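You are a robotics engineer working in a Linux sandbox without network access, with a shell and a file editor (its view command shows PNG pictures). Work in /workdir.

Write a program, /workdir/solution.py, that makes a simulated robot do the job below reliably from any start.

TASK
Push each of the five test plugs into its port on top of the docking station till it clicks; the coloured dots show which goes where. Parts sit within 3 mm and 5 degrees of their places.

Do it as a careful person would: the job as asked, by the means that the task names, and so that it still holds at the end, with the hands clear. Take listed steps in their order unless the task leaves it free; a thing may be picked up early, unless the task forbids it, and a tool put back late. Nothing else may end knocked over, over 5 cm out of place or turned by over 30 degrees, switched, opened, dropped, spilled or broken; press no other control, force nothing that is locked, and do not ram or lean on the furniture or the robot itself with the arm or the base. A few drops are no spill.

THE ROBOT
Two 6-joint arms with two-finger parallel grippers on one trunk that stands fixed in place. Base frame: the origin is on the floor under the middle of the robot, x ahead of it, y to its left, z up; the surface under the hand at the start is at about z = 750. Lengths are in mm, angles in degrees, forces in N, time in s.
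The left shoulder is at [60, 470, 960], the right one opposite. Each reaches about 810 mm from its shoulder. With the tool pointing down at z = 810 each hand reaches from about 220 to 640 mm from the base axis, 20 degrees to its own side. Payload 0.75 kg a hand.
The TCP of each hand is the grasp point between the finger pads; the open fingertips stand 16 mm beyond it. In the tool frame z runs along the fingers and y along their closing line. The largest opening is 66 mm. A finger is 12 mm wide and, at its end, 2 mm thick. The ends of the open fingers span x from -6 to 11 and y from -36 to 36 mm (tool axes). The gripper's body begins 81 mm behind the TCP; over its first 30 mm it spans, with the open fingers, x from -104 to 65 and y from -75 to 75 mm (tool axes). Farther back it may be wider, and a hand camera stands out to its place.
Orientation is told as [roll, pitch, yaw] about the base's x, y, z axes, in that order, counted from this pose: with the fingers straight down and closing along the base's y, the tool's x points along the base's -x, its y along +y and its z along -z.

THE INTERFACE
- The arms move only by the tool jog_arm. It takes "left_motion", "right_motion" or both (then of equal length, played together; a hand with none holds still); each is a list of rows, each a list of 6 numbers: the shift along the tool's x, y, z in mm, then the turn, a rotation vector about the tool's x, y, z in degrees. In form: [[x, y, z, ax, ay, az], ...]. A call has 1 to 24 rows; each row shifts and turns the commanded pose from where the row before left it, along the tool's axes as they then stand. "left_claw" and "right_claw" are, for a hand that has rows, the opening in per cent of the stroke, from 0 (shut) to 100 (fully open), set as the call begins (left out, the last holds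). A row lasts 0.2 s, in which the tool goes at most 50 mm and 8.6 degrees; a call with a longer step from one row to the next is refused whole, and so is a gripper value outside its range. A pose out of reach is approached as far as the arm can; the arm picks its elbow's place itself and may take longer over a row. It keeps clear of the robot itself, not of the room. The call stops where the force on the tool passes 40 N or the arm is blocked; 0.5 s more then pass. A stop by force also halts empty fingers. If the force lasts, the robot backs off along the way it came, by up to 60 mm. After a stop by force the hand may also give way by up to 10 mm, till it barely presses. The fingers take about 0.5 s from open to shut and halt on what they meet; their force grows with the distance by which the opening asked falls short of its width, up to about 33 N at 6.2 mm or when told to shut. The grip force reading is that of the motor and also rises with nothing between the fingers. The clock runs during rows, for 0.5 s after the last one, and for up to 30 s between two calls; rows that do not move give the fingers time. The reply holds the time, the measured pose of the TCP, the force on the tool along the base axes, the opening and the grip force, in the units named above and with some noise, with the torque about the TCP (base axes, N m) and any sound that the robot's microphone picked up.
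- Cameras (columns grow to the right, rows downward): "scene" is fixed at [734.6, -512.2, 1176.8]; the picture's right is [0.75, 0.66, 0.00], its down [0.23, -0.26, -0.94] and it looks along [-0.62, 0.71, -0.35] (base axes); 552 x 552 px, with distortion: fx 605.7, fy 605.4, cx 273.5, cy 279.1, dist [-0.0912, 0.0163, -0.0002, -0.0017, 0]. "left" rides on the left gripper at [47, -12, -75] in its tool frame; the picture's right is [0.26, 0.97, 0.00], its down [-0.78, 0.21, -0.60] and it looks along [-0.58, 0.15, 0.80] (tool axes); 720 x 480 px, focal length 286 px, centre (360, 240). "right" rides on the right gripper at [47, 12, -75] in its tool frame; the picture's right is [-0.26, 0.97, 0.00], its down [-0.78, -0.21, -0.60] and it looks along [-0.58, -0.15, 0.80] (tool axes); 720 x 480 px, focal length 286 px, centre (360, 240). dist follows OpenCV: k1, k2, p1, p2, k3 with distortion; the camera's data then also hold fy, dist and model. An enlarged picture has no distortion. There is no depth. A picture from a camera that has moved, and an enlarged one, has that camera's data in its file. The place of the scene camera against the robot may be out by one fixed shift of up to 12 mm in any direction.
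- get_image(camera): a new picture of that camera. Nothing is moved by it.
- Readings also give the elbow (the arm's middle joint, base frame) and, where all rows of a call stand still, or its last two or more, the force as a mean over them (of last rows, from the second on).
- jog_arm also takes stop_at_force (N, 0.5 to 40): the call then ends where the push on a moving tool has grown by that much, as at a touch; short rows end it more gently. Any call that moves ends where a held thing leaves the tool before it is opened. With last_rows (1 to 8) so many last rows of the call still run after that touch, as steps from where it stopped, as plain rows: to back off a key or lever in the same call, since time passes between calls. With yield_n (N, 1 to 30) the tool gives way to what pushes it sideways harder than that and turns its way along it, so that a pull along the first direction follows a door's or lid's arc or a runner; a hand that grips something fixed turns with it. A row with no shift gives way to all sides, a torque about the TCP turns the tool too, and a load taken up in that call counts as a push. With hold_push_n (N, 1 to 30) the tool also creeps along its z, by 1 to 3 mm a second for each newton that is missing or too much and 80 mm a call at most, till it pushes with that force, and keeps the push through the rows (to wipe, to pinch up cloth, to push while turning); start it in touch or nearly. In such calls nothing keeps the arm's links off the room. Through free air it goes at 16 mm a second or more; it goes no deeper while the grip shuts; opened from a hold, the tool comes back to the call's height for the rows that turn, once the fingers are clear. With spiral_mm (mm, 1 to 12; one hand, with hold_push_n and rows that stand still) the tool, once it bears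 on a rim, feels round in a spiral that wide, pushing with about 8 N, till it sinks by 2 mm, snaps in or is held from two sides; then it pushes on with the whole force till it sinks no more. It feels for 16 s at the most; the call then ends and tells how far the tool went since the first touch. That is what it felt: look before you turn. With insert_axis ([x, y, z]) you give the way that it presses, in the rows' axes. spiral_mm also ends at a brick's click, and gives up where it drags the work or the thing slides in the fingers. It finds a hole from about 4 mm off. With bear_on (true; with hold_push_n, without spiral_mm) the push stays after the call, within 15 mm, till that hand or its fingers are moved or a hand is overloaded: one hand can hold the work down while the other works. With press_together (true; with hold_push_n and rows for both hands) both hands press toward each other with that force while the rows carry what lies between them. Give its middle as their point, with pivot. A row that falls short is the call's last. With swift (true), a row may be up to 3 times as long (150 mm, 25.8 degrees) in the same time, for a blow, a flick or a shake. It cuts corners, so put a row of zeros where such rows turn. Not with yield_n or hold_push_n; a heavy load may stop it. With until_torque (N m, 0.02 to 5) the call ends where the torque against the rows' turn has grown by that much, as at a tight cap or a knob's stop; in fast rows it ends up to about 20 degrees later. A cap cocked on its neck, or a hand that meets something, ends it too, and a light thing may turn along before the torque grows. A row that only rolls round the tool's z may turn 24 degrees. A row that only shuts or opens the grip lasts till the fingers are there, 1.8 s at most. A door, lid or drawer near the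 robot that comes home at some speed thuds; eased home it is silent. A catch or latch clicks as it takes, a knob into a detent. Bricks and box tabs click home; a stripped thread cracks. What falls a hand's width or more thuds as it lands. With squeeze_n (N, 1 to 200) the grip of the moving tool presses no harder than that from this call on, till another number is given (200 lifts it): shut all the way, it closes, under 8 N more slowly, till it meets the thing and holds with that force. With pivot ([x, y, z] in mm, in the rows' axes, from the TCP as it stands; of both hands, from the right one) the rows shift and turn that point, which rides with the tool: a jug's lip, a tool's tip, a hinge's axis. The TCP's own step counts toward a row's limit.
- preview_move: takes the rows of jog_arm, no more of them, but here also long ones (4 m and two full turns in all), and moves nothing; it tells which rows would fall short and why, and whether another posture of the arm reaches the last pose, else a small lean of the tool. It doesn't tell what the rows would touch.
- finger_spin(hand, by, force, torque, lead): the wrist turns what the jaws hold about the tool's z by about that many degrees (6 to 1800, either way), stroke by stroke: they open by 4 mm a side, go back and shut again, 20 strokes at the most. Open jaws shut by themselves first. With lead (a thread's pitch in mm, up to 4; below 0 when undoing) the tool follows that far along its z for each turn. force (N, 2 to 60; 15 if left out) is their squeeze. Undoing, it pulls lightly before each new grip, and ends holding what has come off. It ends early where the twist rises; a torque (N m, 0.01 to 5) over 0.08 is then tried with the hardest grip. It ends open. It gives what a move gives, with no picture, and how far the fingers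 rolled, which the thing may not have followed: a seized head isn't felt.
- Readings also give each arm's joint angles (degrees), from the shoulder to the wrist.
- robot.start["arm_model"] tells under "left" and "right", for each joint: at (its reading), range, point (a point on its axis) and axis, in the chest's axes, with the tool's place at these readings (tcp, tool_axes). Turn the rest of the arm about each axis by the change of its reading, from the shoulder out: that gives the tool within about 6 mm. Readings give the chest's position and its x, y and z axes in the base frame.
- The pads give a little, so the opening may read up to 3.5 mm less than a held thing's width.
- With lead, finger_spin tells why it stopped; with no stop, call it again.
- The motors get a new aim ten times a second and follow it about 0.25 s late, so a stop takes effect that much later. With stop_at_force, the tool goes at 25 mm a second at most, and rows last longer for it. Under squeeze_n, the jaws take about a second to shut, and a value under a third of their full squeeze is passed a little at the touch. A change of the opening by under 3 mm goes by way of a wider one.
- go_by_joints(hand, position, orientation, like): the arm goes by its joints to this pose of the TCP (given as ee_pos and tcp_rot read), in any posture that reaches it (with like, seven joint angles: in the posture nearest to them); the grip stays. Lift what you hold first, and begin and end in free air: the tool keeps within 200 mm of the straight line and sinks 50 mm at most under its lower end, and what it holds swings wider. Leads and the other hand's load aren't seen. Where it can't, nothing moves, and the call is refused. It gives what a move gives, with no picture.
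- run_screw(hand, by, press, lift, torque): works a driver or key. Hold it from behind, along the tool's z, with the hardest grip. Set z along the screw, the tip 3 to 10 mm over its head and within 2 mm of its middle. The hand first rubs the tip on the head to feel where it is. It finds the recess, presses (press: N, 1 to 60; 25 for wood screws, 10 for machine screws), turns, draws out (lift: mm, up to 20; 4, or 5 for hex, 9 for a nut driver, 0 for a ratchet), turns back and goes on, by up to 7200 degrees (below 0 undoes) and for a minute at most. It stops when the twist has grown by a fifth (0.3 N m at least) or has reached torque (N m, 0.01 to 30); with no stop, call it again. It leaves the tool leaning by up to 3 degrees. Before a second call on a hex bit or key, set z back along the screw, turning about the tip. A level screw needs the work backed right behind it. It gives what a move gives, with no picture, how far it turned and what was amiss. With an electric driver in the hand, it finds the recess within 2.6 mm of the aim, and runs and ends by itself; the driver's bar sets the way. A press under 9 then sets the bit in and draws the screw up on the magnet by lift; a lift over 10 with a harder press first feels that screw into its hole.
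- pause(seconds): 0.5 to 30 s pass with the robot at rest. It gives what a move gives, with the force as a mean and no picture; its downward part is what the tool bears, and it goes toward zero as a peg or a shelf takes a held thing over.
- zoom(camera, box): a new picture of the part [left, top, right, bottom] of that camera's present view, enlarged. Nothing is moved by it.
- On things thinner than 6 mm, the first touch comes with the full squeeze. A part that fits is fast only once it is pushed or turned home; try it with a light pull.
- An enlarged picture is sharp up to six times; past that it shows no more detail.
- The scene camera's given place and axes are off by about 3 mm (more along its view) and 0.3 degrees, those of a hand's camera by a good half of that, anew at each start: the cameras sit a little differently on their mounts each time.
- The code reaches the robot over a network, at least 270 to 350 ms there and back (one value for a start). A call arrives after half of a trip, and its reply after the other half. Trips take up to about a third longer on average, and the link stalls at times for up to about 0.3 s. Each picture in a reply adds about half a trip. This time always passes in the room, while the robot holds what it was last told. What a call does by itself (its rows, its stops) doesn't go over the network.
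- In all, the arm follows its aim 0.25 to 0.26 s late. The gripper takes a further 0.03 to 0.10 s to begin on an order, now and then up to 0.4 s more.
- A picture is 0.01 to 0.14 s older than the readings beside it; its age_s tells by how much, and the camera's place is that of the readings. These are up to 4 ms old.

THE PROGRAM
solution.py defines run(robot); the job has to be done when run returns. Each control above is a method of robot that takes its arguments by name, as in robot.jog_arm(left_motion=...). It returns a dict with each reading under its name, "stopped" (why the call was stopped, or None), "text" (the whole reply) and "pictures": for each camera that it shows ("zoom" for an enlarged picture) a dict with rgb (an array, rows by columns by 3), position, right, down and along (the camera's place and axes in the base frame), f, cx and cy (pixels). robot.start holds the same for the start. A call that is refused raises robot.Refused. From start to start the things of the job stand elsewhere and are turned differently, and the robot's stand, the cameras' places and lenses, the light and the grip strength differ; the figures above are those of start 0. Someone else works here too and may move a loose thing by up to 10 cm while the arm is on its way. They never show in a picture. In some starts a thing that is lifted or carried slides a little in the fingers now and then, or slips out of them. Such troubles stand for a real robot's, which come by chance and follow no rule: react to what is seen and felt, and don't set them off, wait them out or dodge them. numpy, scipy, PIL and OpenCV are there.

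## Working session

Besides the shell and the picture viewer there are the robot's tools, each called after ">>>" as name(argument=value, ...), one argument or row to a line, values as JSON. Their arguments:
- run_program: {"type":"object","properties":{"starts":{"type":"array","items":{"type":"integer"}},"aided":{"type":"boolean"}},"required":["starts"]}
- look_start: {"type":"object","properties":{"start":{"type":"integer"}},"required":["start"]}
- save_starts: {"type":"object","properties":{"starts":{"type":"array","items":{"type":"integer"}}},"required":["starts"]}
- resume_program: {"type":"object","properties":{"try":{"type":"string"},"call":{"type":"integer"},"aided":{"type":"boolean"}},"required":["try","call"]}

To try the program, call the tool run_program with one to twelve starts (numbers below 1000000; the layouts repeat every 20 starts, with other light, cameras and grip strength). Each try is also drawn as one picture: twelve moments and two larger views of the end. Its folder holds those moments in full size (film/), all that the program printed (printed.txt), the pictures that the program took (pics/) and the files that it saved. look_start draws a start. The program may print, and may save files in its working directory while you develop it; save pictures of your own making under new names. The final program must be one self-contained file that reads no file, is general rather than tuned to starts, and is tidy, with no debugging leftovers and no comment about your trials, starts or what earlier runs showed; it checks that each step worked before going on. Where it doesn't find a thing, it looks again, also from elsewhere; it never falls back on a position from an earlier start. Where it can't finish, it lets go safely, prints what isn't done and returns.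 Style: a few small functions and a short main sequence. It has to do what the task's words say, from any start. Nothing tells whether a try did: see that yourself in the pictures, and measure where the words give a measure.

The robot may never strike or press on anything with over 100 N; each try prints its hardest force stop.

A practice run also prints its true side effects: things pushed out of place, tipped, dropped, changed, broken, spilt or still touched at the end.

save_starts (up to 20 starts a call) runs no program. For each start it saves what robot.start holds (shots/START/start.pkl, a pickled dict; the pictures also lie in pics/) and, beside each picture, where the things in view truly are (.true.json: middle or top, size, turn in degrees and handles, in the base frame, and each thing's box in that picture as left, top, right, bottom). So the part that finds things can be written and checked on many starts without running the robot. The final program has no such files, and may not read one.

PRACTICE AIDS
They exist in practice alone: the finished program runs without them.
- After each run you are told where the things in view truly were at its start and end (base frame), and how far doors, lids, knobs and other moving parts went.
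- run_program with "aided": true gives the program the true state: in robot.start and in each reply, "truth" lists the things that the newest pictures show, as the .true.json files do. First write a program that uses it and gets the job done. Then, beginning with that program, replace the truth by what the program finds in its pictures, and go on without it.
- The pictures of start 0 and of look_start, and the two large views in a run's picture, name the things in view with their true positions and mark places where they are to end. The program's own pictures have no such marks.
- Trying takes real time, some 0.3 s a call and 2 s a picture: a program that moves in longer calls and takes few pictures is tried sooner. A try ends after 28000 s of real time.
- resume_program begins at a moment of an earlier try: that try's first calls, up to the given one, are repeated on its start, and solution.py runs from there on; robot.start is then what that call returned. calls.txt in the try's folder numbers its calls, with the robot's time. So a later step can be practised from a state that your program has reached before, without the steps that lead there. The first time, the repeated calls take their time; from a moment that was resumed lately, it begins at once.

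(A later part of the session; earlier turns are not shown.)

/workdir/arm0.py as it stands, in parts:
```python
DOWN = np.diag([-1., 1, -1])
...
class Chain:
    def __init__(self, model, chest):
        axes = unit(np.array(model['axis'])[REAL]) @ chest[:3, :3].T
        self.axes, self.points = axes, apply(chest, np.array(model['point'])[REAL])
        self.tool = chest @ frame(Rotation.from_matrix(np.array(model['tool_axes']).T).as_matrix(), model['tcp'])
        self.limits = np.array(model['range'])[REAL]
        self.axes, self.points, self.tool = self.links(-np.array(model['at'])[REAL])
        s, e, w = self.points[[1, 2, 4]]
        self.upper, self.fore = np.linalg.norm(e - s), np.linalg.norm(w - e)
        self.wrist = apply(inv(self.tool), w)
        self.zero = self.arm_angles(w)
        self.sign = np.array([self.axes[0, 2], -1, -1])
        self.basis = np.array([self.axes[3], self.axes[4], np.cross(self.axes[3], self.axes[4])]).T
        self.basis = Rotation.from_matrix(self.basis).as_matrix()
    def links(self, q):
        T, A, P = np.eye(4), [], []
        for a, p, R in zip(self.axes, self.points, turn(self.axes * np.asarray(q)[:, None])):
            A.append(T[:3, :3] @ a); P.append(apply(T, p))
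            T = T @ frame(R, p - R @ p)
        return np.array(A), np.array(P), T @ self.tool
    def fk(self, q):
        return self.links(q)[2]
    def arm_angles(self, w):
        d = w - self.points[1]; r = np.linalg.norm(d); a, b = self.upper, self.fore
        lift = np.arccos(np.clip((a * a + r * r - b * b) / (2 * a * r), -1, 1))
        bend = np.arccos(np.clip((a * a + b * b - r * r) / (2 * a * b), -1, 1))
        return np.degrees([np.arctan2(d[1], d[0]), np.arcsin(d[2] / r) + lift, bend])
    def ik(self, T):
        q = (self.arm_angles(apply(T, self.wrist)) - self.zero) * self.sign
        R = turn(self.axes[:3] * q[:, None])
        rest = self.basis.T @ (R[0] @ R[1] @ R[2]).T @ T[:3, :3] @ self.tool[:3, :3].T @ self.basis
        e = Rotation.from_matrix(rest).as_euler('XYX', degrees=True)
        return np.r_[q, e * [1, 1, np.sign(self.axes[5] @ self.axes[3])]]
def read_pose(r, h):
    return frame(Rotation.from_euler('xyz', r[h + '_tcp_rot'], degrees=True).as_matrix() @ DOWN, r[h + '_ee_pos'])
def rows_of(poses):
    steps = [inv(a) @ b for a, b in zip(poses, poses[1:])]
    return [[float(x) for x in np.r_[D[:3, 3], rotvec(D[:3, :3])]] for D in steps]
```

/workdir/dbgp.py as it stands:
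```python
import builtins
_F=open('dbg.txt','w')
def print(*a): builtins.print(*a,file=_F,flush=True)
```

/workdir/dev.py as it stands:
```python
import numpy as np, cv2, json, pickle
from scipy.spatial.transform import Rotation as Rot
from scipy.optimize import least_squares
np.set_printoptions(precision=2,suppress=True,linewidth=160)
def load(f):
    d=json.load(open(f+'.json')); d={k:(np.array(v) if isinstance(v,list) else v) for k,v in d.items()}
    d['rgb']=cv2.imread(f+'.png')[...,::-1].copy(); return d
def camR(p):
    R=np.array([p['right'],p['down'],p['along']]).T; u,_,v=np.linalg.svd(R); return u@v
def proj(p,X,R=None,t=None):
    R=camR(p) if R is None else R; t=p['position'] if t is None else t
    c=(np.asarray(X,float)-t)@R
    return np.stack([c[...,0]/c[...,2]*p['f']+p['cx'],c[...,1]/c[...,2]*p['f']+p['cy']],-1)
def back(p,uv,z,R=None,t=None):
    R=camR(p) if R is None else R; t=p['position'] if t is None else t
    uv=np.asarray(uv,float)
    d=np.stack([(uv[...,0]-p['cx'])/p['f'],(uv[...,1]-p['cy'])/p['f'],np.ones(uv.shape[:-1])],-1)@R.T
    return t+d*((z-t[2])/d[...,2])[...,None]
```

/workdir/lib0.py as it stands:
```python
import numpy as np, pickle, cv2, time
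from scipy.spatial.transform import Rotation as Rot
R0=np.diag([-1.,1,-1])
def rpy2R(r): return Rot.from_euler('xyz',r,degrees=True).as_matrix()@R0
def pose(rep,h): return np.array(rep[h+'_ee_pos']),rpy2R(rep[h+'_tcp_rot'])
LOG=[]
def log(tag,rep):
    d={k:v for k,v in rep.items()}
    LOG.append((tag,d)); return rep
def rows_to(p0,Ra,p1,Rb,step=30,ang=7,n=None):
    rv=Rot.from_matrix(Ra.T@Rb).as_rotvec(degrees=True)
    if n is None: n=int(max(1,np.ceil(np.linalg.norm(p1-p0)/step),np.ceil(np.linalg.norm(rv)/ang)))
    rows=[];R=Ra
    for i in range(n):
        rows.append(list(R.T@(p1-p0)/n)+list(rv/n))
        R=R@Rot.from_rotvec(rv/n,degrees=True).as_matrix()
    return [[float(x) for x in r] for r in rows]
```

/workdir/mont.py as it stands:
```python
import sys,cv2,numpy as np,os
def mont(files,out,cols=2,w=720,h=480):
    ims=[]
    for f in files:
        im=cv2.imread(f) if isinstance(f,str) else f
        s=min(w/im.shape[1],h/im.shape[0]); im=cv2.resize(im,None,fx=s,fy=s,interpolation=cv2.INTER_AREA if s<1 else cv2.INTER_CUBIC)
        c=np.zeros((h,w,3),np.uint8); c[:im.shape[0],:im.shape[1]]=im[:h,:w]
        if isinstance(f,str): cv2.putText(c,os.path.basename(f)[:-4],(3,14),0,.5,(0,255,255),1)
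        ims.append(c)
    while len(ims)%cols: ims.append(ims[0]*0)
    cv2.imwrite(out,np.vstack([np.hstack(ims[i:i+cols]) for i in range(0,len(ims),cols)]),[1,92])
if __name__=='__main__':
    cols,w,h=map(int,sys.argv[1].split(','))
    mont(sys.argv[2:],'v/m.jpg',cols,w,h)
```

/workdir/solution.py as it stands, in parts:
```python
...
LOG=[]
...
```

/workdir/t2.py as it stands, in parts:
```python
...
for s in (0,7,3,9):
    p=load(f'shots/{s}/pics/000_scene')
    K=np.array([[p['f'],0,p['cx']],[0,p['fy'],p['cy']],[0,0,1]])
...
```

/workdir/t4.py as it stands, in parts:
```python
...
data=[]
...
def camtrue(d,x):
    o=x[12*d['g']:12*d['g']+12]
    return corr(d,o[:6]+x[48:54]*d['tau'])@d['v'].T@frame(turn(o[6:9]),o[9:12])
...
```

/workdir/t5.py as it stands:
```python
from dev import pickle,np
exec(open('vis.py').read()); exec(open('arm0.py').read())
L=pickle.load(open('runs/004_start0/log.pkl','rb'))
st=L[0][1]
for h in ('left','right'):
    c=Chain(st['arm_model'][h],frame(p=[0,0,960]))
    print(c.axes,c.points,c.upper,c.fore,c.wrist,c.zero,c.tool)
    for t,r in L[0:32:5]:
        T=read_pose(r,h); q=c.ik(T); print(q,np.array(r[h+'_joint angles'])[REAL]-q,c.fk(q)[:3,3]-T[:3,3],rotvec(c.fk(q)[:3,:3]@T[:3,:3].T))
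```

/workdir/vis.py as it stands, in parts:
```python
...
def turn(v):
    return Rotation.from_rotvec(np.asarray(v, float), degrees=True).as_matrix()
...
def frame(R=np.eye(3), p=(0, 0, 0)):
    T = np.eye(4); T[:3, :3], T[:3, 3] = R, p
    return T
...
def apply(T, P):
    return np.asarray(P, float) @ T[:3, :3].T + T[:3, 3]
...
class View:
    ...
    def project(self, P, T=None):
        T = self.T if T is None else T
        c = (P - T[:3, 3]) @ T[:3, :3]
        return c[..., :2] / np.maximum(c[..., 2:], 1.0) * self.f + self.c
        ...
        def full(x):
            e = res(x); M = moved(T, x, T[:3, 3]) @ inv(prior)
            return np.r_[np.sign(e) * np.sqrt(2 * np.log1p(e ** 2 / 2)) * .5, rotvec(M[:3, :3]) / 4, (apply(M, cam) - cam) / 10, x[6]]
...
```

```bash
cd /workdir; python3 - <<'E'
s=open('arm0.py').read()
s=s.replace("""        self.zero = self.arm_angles(w)
        self.sign = np.array([self.axes[0, 2], -1, -1])
""","""        self.sign = np.array([self.axes[0, 2], -1, -1])
        self.zero = self.arm_angles(self.links([0, 0, 90, 0, 0, 0])[1][4]) + [0, 0, 90]
""")
open('arm0.py','w').write(s)
E
python3 t5.py | tail -4
cat > e3.py <<'E'
import pickle
def run(robot):
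    S={'r':robot.start}; LOG=[('start',robot.start)]
    C={h:Chain(robot.start['arm_model'][h],frame(p=[0,0,960])) for h in ('left','right')}
    def ori(yaw,tilt=0,roll=0): return turn([0,0,yaw])@turn([0,tilt,0])@turn([roll,0,0])@DOWN
    def q(h): return C[h].ik(read_pose(S['r'],h))
    def jog(h,rows,**k):
        while rows:
            S['r']=robot.jog_arm(**{h+'_motion':rows[:24]},**k); rows=rows[24:]
        if S['r']['stopped']: print(S['r']['stopped'])
    def go(h,p,R,**k):
        a,b=q(h),C[h].ik(frame(R,p)); n=int(max(2,abs(b-a).max()/4+1))
        jog(h,rows_of([C[h].fk(x) for x in np.linspace(a,b,n+1)]),**k)
        print('go',h,p,b,S['r'][h+'_ee_pos'],S['r'][h+'_tcp_rot'])
    def zoom(h,P,k,tag):
        v=View(robot.get_image(camera=h)['pictures'][h]); u=v.project(np.array(P,float)); w=np.array([360,240])/k
        u=np.clip(u,w,[720,480]-w)
        LOG.append((tag,{**S['r'],**robot.zoom(camera=h,box=[int(x) for x in np.r_[u-w,u+w]])}))
    for h,p,R in (('right',[360,-145,900],ori(0)),('left',[400,-20,900],ori(-55,-35))):
        go(h,p,R); qc=q(h); rec=[]
        step=np.array([.1,.15,.15,.2,.2,.2])
        for sg,n in ((1,14),(-1,22),(1,22),(-1,14)):
            for i in range(n):
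                jog(h,rows_of([C[h].fk(qc),C[h].fk(qc+sg*step)])); qc=qc+sg*step
                rec.append((qc,q(h),S['r']))
        # big steps
        for sg in (1,-1,1,-1,1,-1):
            for m in (14,2):
                jog(h,rows_of([C[h].fk(qc),C[h].fk(qc+sg*m*step)])); qc=qc+sg*m*step
                rec.append((qc,q(h),S['r']))
                S['r']=robot.pause(seconds=1); rec.append((qc,q(h),S['r']))
        LOG.append(('fric',rec))
        if h=='right': go(h,[380,-220,1000],ori(90,-45))
    go('left',[380,120,1000],ori(0),left_claw=30)
    zoom('right',[380,120,1100],2,'side')
    zoom('right',[380,120,1020],5,'side')
    go('left',[380,120,1000],ori(-90),left_claw=30)
    zoom('right',[380,120,1100],2,'front')
    zoom('right',[380,120,1020],5,'front')
    pickle.dump(LOG,open('log.pkl','wb'))
E
cat vis.py arm0.py dbgp.py e3.py > solution.py
```

```text
[ 40.14  14.91 103.25  31.55  47.77  21.74] [-0.04 -0.01  0.05  0.05  0.03 -0.04] [-0.02  0.02 -0.01] [-0. -0.  0.]
[ 15.42 -20.29 113.44   0.61  87.55  15.35] [ 0.08 -0.01 -0.04 -0.01  0.05 -0.05] [ 0.01 -0.01 -0.  ] [-0. -0.  0.]
[ 15.42 -20.37 113.15   0.58  87.83  15.36] [-0.02 -0.03  0.05  0.02 -0.03 -0.06] [ 0.01 -0.01 -0.  ] [-0. -0.  0.]
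[ 31.76  11.39 109.44  61.15  46.95 -97.5 ] [ 0.04 -0.09  0.06 -0.05 -0.15  0.1 ] [-0.05  0.04 -0.02] [0. 0. 0.]
```

>>> run_program(
  starts=[9],
)

```text
start 9: the program ran to its end; ended at 250 s after 206 calls; force stops 0; side effects: none; picture: runs/005_start9/film.png
truly, at the start (base frame, mm): red usb test plug middle [442.0, 34.0, 784.0], turned -8.0 degrees; yellow video test plug middle [455.0, 116.0, 768.0], turned 176.0 degrees; green network test plug middle [274.0, -28.0, 771.0], turned 74.0 degrees; blue charging test plug middle [363.0, 46.0, 783.0], turned -8.0 degrees; white audio test plug middle [304.0, 106.0, 755.0], turned -81.0 degrees; docking station middle [360.0, -145.0, 797.0], turned -90.0 degrees; test plug rack middle [403.0, 40.0, 761.0], turned -8.0 degrees; kitchen scale tare button middle [584.0, -240.0, 769.0], slid to -0.0 (shut 0.0, open 2.0); microfibre cloth middle [613.0, 88.0, 753.0]; kitchen scale middle [670.0, -185.0, 759.0], turned -90.0 degrees
truly, at the end (base frame, mm): red usb test plug middle [442.0, 34.0, 784.0], turned -8.0 degrees; yellow video test plug middle [455.0, 116.0, 768.0], turned 176.0 degrees; green network test plug middle [274.0, -28.0, 771.0], turned 74.0 degrees; blue charging test plug middle [363.0, 46.0, 783.0], turned -8.0 degrees; white audio test plug middle [304.0, 106.0, 755.0], turned -81.0 degrees; docking station middle [360.0, -145.0, 797.0], turned -90.0 degrees; test plug rack middle [403.0, 40.0, 761.0], turned -8.0 degrees; microfibre cloth middle [613.0, 88.0, 753.0]; kitchen scale middle [670.0, -185.0, 759.0], turned -90.0 degrees; laptop bottom cover middle [610.0, 393.0, 752.0], turned -95.0 degrees; steel screw dish middle [750.0, 150.0, 765.0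], turned -90.0 degrees
truly, parts that move: kitchen scale tare button slides from 0 (shut) to 2 (open) mm: -0 at the start, -0 to -0 on the way, -0 at the end
```

```bash
cd /workdir; cat runs/005_start9/dbg.txt; python3 - <<'E'
from dev import *
from mont import mont
L=pickle.load(open('runs/005_start9/log.pkl','rb'))
mont([r['pictures']['zoom']['rgb'][...,::-1].copy() for t,r in L if t in('side','front')],'v/m.jpg',2,720,480)
ims=[]
for t,rec in L:
    if t!='fric': continue
    qc=np.array([r[0] for r in rec]); q=np.array([r[1] for r in rec])
    for j in range(6):
        im=np.full((220,480,3),255,np.uint8)
        for a,c in ((qc,(0,0,255)),(q,(255,0,0))):
            pts=np.c_[np.arange(len(a))*5,110-(a[:,j]-qc[:,j].mean())*35]
            cv2.polylines(im,[np.int32(pts)],False,c,1,cv2.LINE_AA)
            for p in np.int32(pts): cv2.circle(im,tuple(p),1,c,-1)
        for y in range(-3,4): im[110+35*y,::6]=0
        ims.append(im)
mont(ims,'v/m2.jpg',3,480,220)
E
```

```text
go right [360, -145, 900] [4.72869400e+01 2.16774729e+01 9.12859312e+01 3.08770395e-02
 6.70618279e+01 4.72315865e+01] [359.6, -144.2, 897.2] [-0.4, 0.4, 0.3]
go right [380, -220, 1000] [ 18.78088218   0.50431125 112.69231431  50.03500337  60.79914813
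 -94.57672461] [380.7, -218.3, 1004.8] [-0.4, -46.1, 90.2]
go left [400, -20, 900] [55.31097207 31.47264972 82.32433877 -0.33690529 31.24438956  0.50019242] [399.9, -16.4, 904.5] [-0.3, -34.8, -54.5]
go left [380, 120, 1000] [4.75617564e+01 2.35668811e+01 6.86071174e+01 3.44484847e-02
 8.78517925e+01 4.75154325e+01] [379.4, 119.9, 997.9] [-0.6, -0.1, -0.4]
go left [380, 120, 1000] [ 4.75774417e+01  2.35425042e+01  6.86456832e+01 -2.79753150e-02
  8.78411444e+01 -4.24665199e+01] [380.2, 121.1, 1008.8] [0.5, -0.7, -89.4]
```

View /workdir/v/m.jpg

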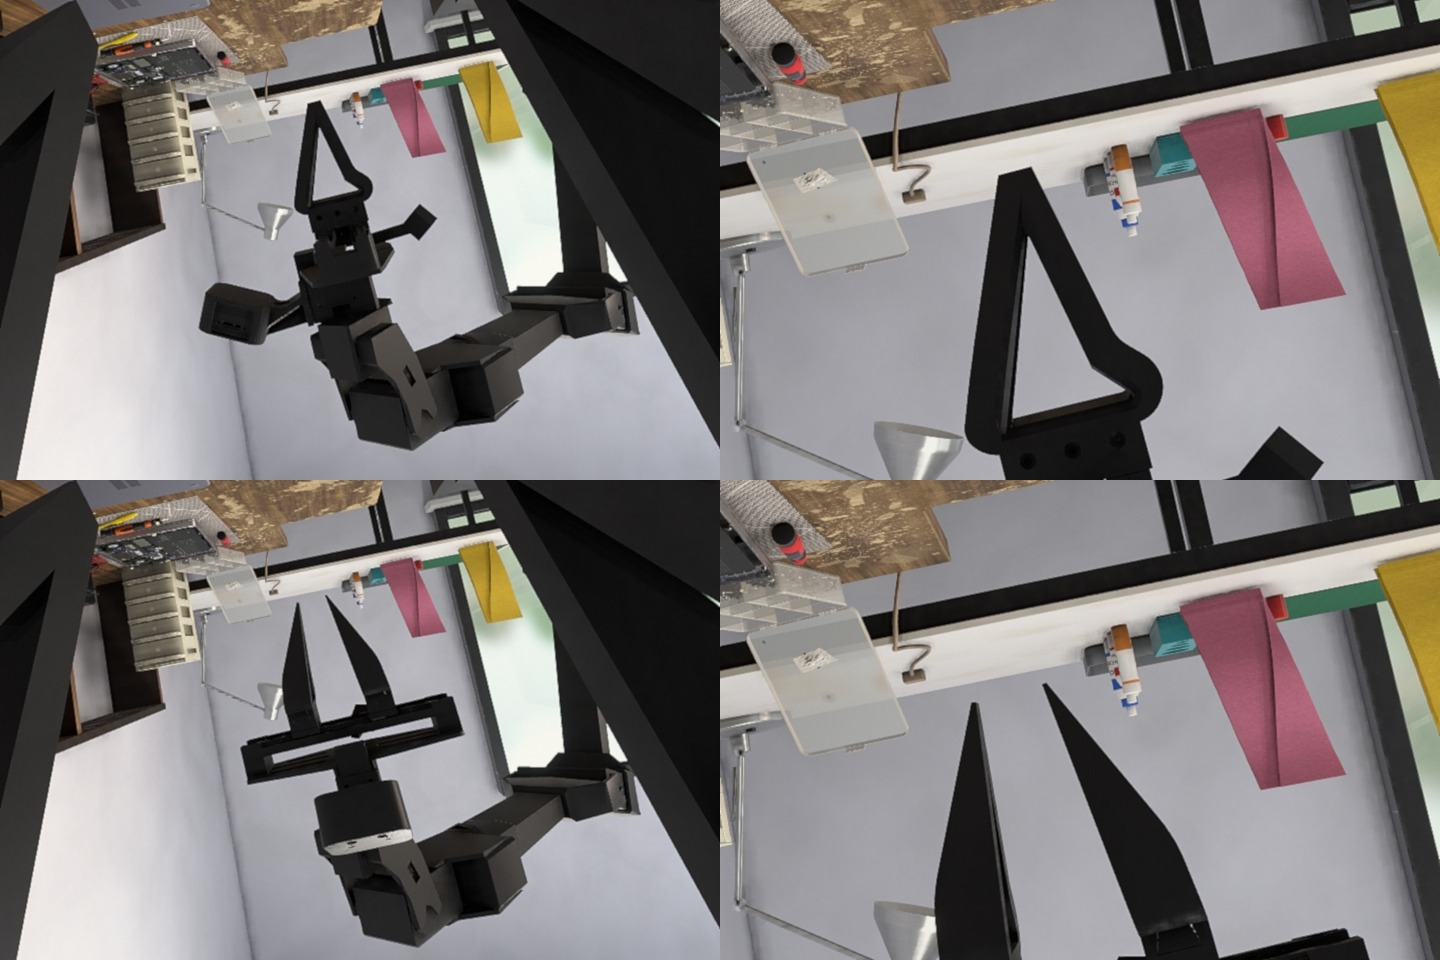

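View /workdir/v/m2.jpg

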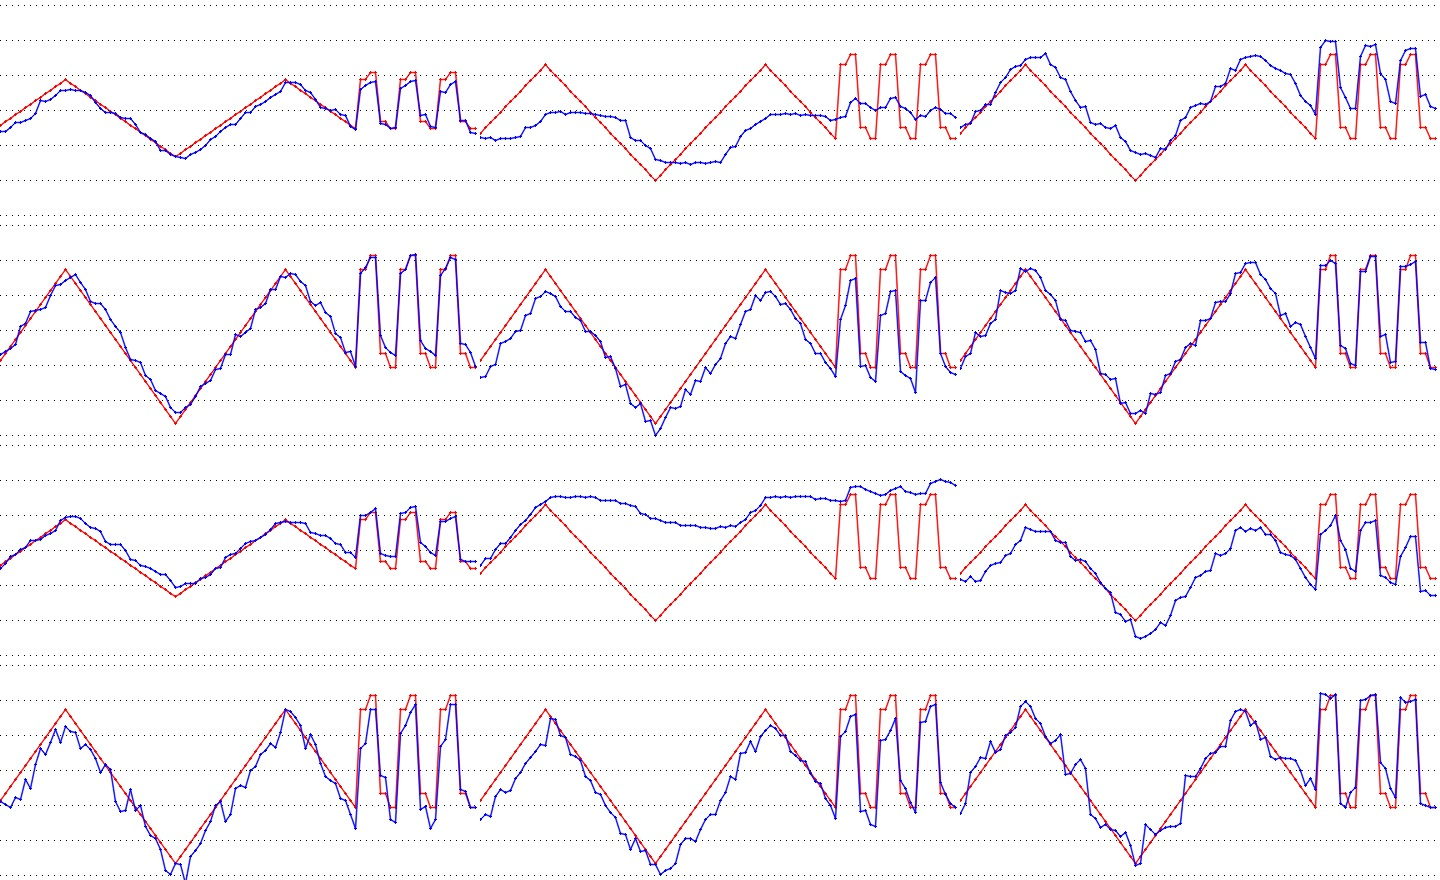

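```bash
cd /workdir; cat > t6.py <<'E'
from dev import pickle,np
from mont import mont
exec(open('vis.py').read()); exec(open('arm0.py').read())
L=pickle.load(open('runs/005_start9/log.pkl','rb'))
rec=L[1][1]; C=Chain(L[0][1]['arm_model']['right'],frame(p=[0,0,960]))
for qc,q,r in rec[14:50:1]:
    A,P,T=C.links(q); J=np.c_[np.cross(A,T[:3,3]-P)/1000,A]
    tau=J@np.r_[r['right_force'],r['right_ft_torque']]
    print(qc-q,tau,np.array(r['right_ee_pos'])-C.fk(qc)[:3,3])
out=[]
for (t,r) in L:
    if t not in('side','front'): continue
    v=View(r['pictures']['zoom']); T=read_pose(r,'left'); k=3
    zs,xs=np.meshgrid(np.arange(40,-200,-1/k),np.arange(-130,110,1/k),indexing='ij')
    P=np.stack([xs,0*xs,zs] if t=='side' else [0*xs,xs,zs],-1)
    m=v.project(apply(T,P)).astype(np.float32)
    im=cv2.remap(v.rgb,m[...,0],m[...,1],cv2.INTER_LINEAR)[...,::-1].copy()
    im=(255*(im/255.)**.6).astype(np.uint8)
    for z in range(40,-200,-20): im[(40-z)*k,::3]=(0,0,255) if z==0 else (0,255,255)
    for x in range(-120,110,20): im[::3,(x+130)*k]=(0,0,255) if x==0 else (0,255,255)
    out.append(im)
mont([out[0],out[2]],'v/m.jpg',2,720,720)
E
python3 t6.py
```

```text
[ 0.18  1.22 -0.37  0.01  0.48 -0.25] [-0.07 -1.47 -0.82 -0.09  0.28 -0.04] [1.86 0.07 7.19]
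[ 0.11  1.06 -0.53 -0.26  0.37 -0.4 ] [-0.19  0.32  1.81 -0.13  1.32  0.  ] [-0.18 -0.15  5.46]
[ 0.01  0.87 -0.65 -0.25  0.44 -0.38] [-0.25 -0.15  1.02  0.01  0.94  0.07] [-1.21 -0.26  3.51]
[-0.04  0.81 -0.91 -0.25  0.38 -0.23] [-0.07  1.06  2.52  0.1   1.36  0.09] [-2.73 -1.36  1.94]
[-0.05  0.61 -0.76 -0.09  0.18 -0.29] [0.43 1.63 3.24 0.2  1.65 0.02] [-2.46 -1.75  1.15]
[ 0.03  0.47 -0.82 -0.25  0.16 -0.33] [0.07 1.69 2.97 0.07 1.44 0.04] [-2.78 -2.23 -0.16]
[ 0.11  0.31 -0.7  -0.45  0.04  0.02] [0.38 1.43 2.59 0.24 1.28 0.06] [-2.8  -2.1  -0.79]
[ 0.12  0.19 -0.79 -0.46  0.16 -0.15] [0.2  1.67 2.54 0.23 1.2  0.09] [-2.92 -2.35 -2.13]
[ 0.03  0.03 -0.6  -0.38 -0.04 -0.07] [0.15 2.01 2.92 0.15 1.31 0.06] [-3.13 -1.9  -2.5 ]
[-0.05 -0.09 -0.49 -0.39 -0.12 -0.23] [0.37 1.65 2.43 0.22 1.11 0.03] [-3.44 -1.34 -2.88]
[-0.04 -0.2  -0.43 -0.41 -0.15 -0.41] [0.26 1.53 1.47 0.21 0.54 0.05] [-3.34 -1.26 -3.48]
[-0.11 -0.31 -0.6  -0.18  0.1  -0.35] [0.1  2.11 1.42 0.15 0.23 0.06] [-3.34 -1.58 -5.2 ]
[-0.19 -0.48 -0.31 -0.04 -0.11 -0.58] [0.12 1.56 1.06 0.16 0.23 0.04] [-3.04 -0.88 -5.14]
[-0.12 -0.6  -0.39 -0.21  0.01 -0.53] [0.32 2.29 1.7  0.23 0.13 0.05] [-3.13 -0.98 -6.5 ]
[ 0.   -0.67 -0.58 -0.37  0.33 -0.03] [ 0.36  1.35 -0.72  0.18 -0.93  0.03] [-2.82 -1.26 -7.98]
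[-0.03 -0.81 -0.62 -0.18  0.07 -0.22] [-0.2   2.5   1.17  0.02 -0.22  0.05] [-3.4  -2.43 -9.27]
[-0.04 -0.48 -0.73 -0.26  0.41 -0.27] [ 0.1   0.65 -2.18  0.18 -1.7   0.07] [-2.98 -1.49 -7.29]
[-0.05 -0.54 -0.96 -0.15  0.34 -0.51] [ 0.19  2.26  1.24  0.21 -0.09  0.02] [-3.85 -2.84 -8.92]
[ 0.11 -0.69 -0.79 -0.28  0.03  0.02] [0.19 2.6  2.14 0.09 0.37 0.05] [-3.41 -3.57 -9.27]
[ 0.02 -0.71 -0.8  -0.38  0.34 -0.2 ] [ 0.12  2.1   0.66  0.13 -0.31  0.01] [-3.47 -2.1  -9.54]
[ 0.03 -0.77 -0.7  -0.28  0.09 -0.11] [-0.01  2.7   1.97  0.1   0.08  0.03] [-3.43 -2.61 -9.63]
[-0.02 -0.59 -0.79 -0.32  0.34 -0.31] [-0.2   1.76 -0.23 -0.02 -0.76 -0.  ] [-3.38 -1.82 -8.64]
[ 0.12 -0.43 -0.6  -0.12  0.34 -0.17] [ 0.28  2.3   1.7   0.07  0.03 -0.05] [-1.33 -2.11 -6.33]
[ 0.23 -0.21 -0.46 -0.08  0.21  0.1 ] [-0.01  1.23  0.77 -0.08 -0.15 -0.05] [-0.27 -2.5  -3.94]
[ 0.24 -0.07 -0.25  0.06  0.13 -0.27] [-0.16  1.37  0.69 -0.19 -0.28 -0.07] [ 0.79 -2.07 -1.77]
[ 0.27  0.09 -0.06  0.03  0.35 -0.04] [ 0.05 -0.64 -2.54 -0.1  -1.36 -0.08] [ 2.25 -0.74  0.48]
[ 0.3   0.27 -0.17 -0.08  0.51  0.1 ] [ 0.01 -0.78 -3.15 -0.06 -1.86 -0.04] [ 2.22 -0.59  1.31]
[ 0.28  0.38  0.03  0.04  0.2  -0.19] [-0.43 -0.14 -0.56 -0.29 -0.52 -0.03] [ 2.5  -0.63  3.13]
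[ 0.21  0.59 -0.1   0.16  0.55 -0.03] [-0.49 -0.92 -2.25 -0.32 -1.34 -0.04] [2.88 0.04 4.12]
[ 0.23  0.69 -0.07  0.04  0.37 -0.19] [-0.25 -1.16 -1.93 -0.23 -1.03 -0.04] [ 2.47 -0.08  5.  ]
[ 0.18  0.83 -0.36  0.22  0.6  -0.03] [-0.1  -1.19 -2.97 -0.19 -1.42 -0.08] [ 2.16 -0.68  4.66]
[ 0.16  1.01 -0.3   0.01  0.38 -0.19] [-0.66  0.28  1.5  -0.42  0.8  -0.05] [ 1.46 -0.28  6.3 ]
[ 0.16  1.13 -0.44  0.2   0.75 -0.08] [-0.14 -1.   -1.98 -0.17 -0.79 -0.06] [ 2.36 -0.16  6.52]
[ 0.28  1.26 -0.34 -0.15  0.7   0.16] [-0.11 -0.83 -0.7  -0.02 -0.31  0.01] [2.56 0.36 7.92]
[ 0.19  1.44 -0.25  0.1   0.72 -0.35] [-0.47 -1.98 -1.86 -0.28 -0.62 -0.07] [3.17 0.9  9.7 ]
[ 0.14  1.35 -0.07  0.18  0.51 -0.15] [-0.11 -1.62 -1.15 -0.17 -0.2  -0.05] [3.18 1.15 9.77]
```

View /workdir/v/m.jpg

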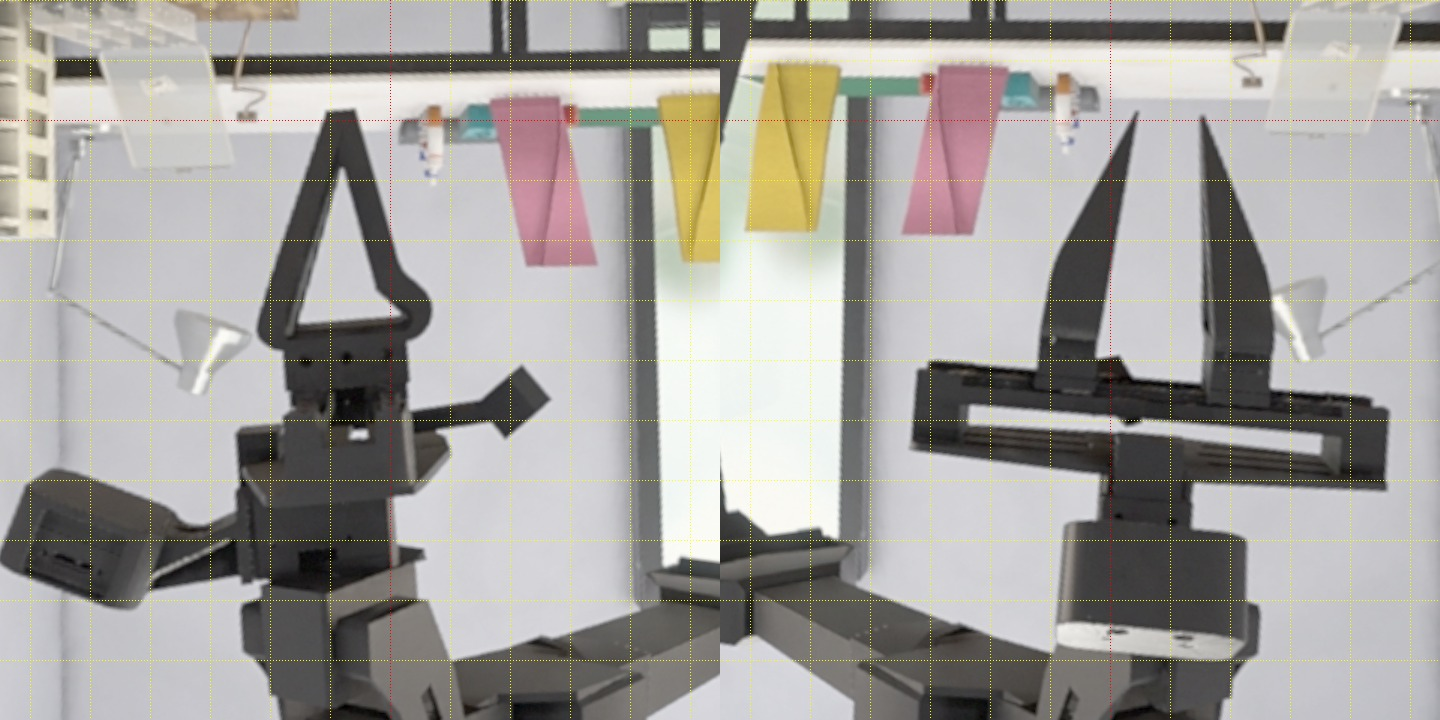

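```bash
cd /workdir; cat >> t4.py <<'E'
out=[]
for k in (12,4):
  d=data[k]; v=d['v']; Tc=camtrue(d,x); kk=5
  zs,ys=np.meshgrid(np.arange(5,-55,-1/kk),np.arange(130,-130,-1/kk),indexing='ij')
  m=v.project(apply(D,np.stack([-15+0*ys,ys,zs],-1)),Tc).astype(np.float32)
  im=cv2.remap(v.rgb,m[...,0],m[...,1],cv2.INTER_LINEAR)[...,::-1].copy()
  for z in range(0,-55,-10): im[(5-z)*kk,::4]=(255,0,255)
  for y in range(-120,130,10): im[:10,(130-y)*kk]=(255,0,255)
  out.append(im)
cv2.imwrite('v/m.jpg',np.vstack(out))
E
python3 t4.py >/dev/null
```

```text
(no output)
```

View /workdir/v/m.jpg

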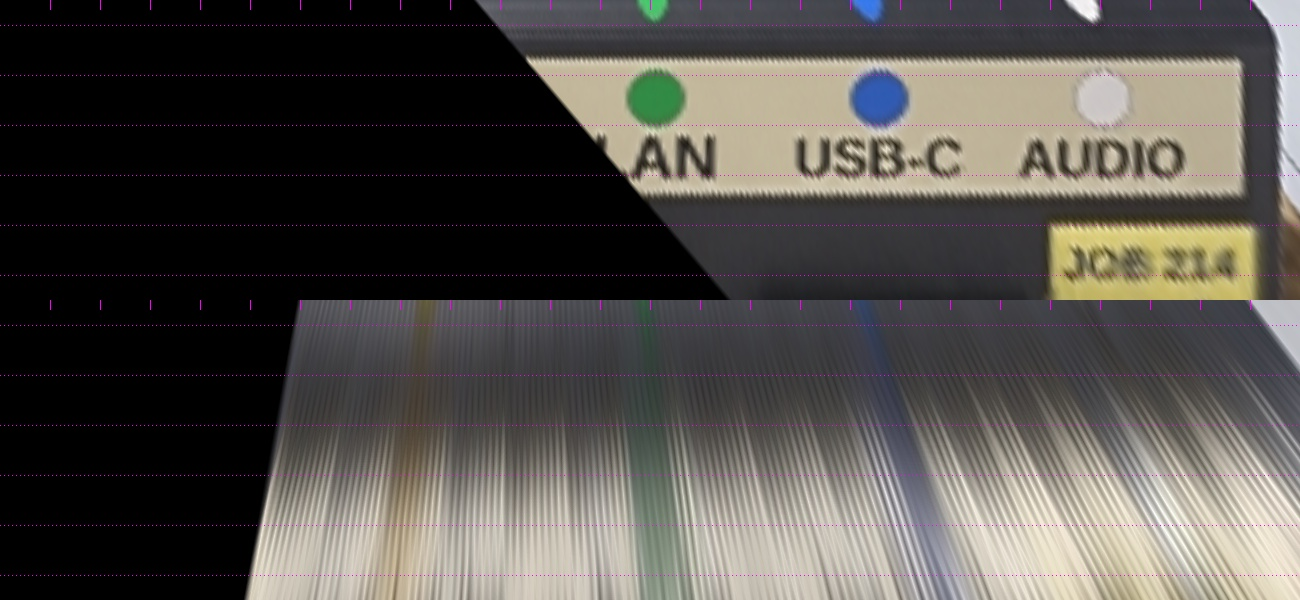

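```bash
cd /workdir; cat > t7.py <<'E'
from dev import *
from mont import mont
def rect(s,z,x0,x1,y0,y1,k):
    p=load(f'shots/{s}/pics/000_scene')
    K=np.array([[p['f'],0,p['cx']],[0,p['fy'],p['cy']],[0,0,1]])
    xs,ys=np.meshgrid(np.arange(x1,x0,-1/k),np.arange(y1,y0,-1/k),indexing='ij')
    X=(np.stack([xs,ys,z+0*xs],-1)-p['position'])@camR(p)
    m=cv2.projectPoints(X.reshape(-1,1,3),np.zeros(3),np.zeros(3),K,p['dist'])[0].reshape(xs.shape+(2,)).astype(np.float32)
    im=cv2.remap(p['rgb'],m[...,0],m[...,1],cv2.INTER_LINEAR)[...,::-1].copy()
    im=(255*(im/255.)**.7).astype(np.uint8)
    for x in range(x0//50*50+50,x1,50): im[int((x1-x)*k),::4]=(0,255,255); cv2.putText(im,str(x),(0,int((x1-x)*k)),0,.4,(0,0,255))
    for y in range(y0//50*50+50,y1,50): im[::4,int((y1-y)*k)]=(0,255,255); cv2.putText(im,str(y),(int((y1-y)*k),10),0,.4,(0,0,255))
    return im
mont([rect(7,875,0,300,-200,300,1.4),rect(9,875,0,300,100,600,1.4),rect(7,754,270,550,-250,200,1.55),rect(9,754,230,510,-300,150,1.55)],'v/m.jpg',2,700,435)
E
python3 t7.py
```

```text
(no output)
```

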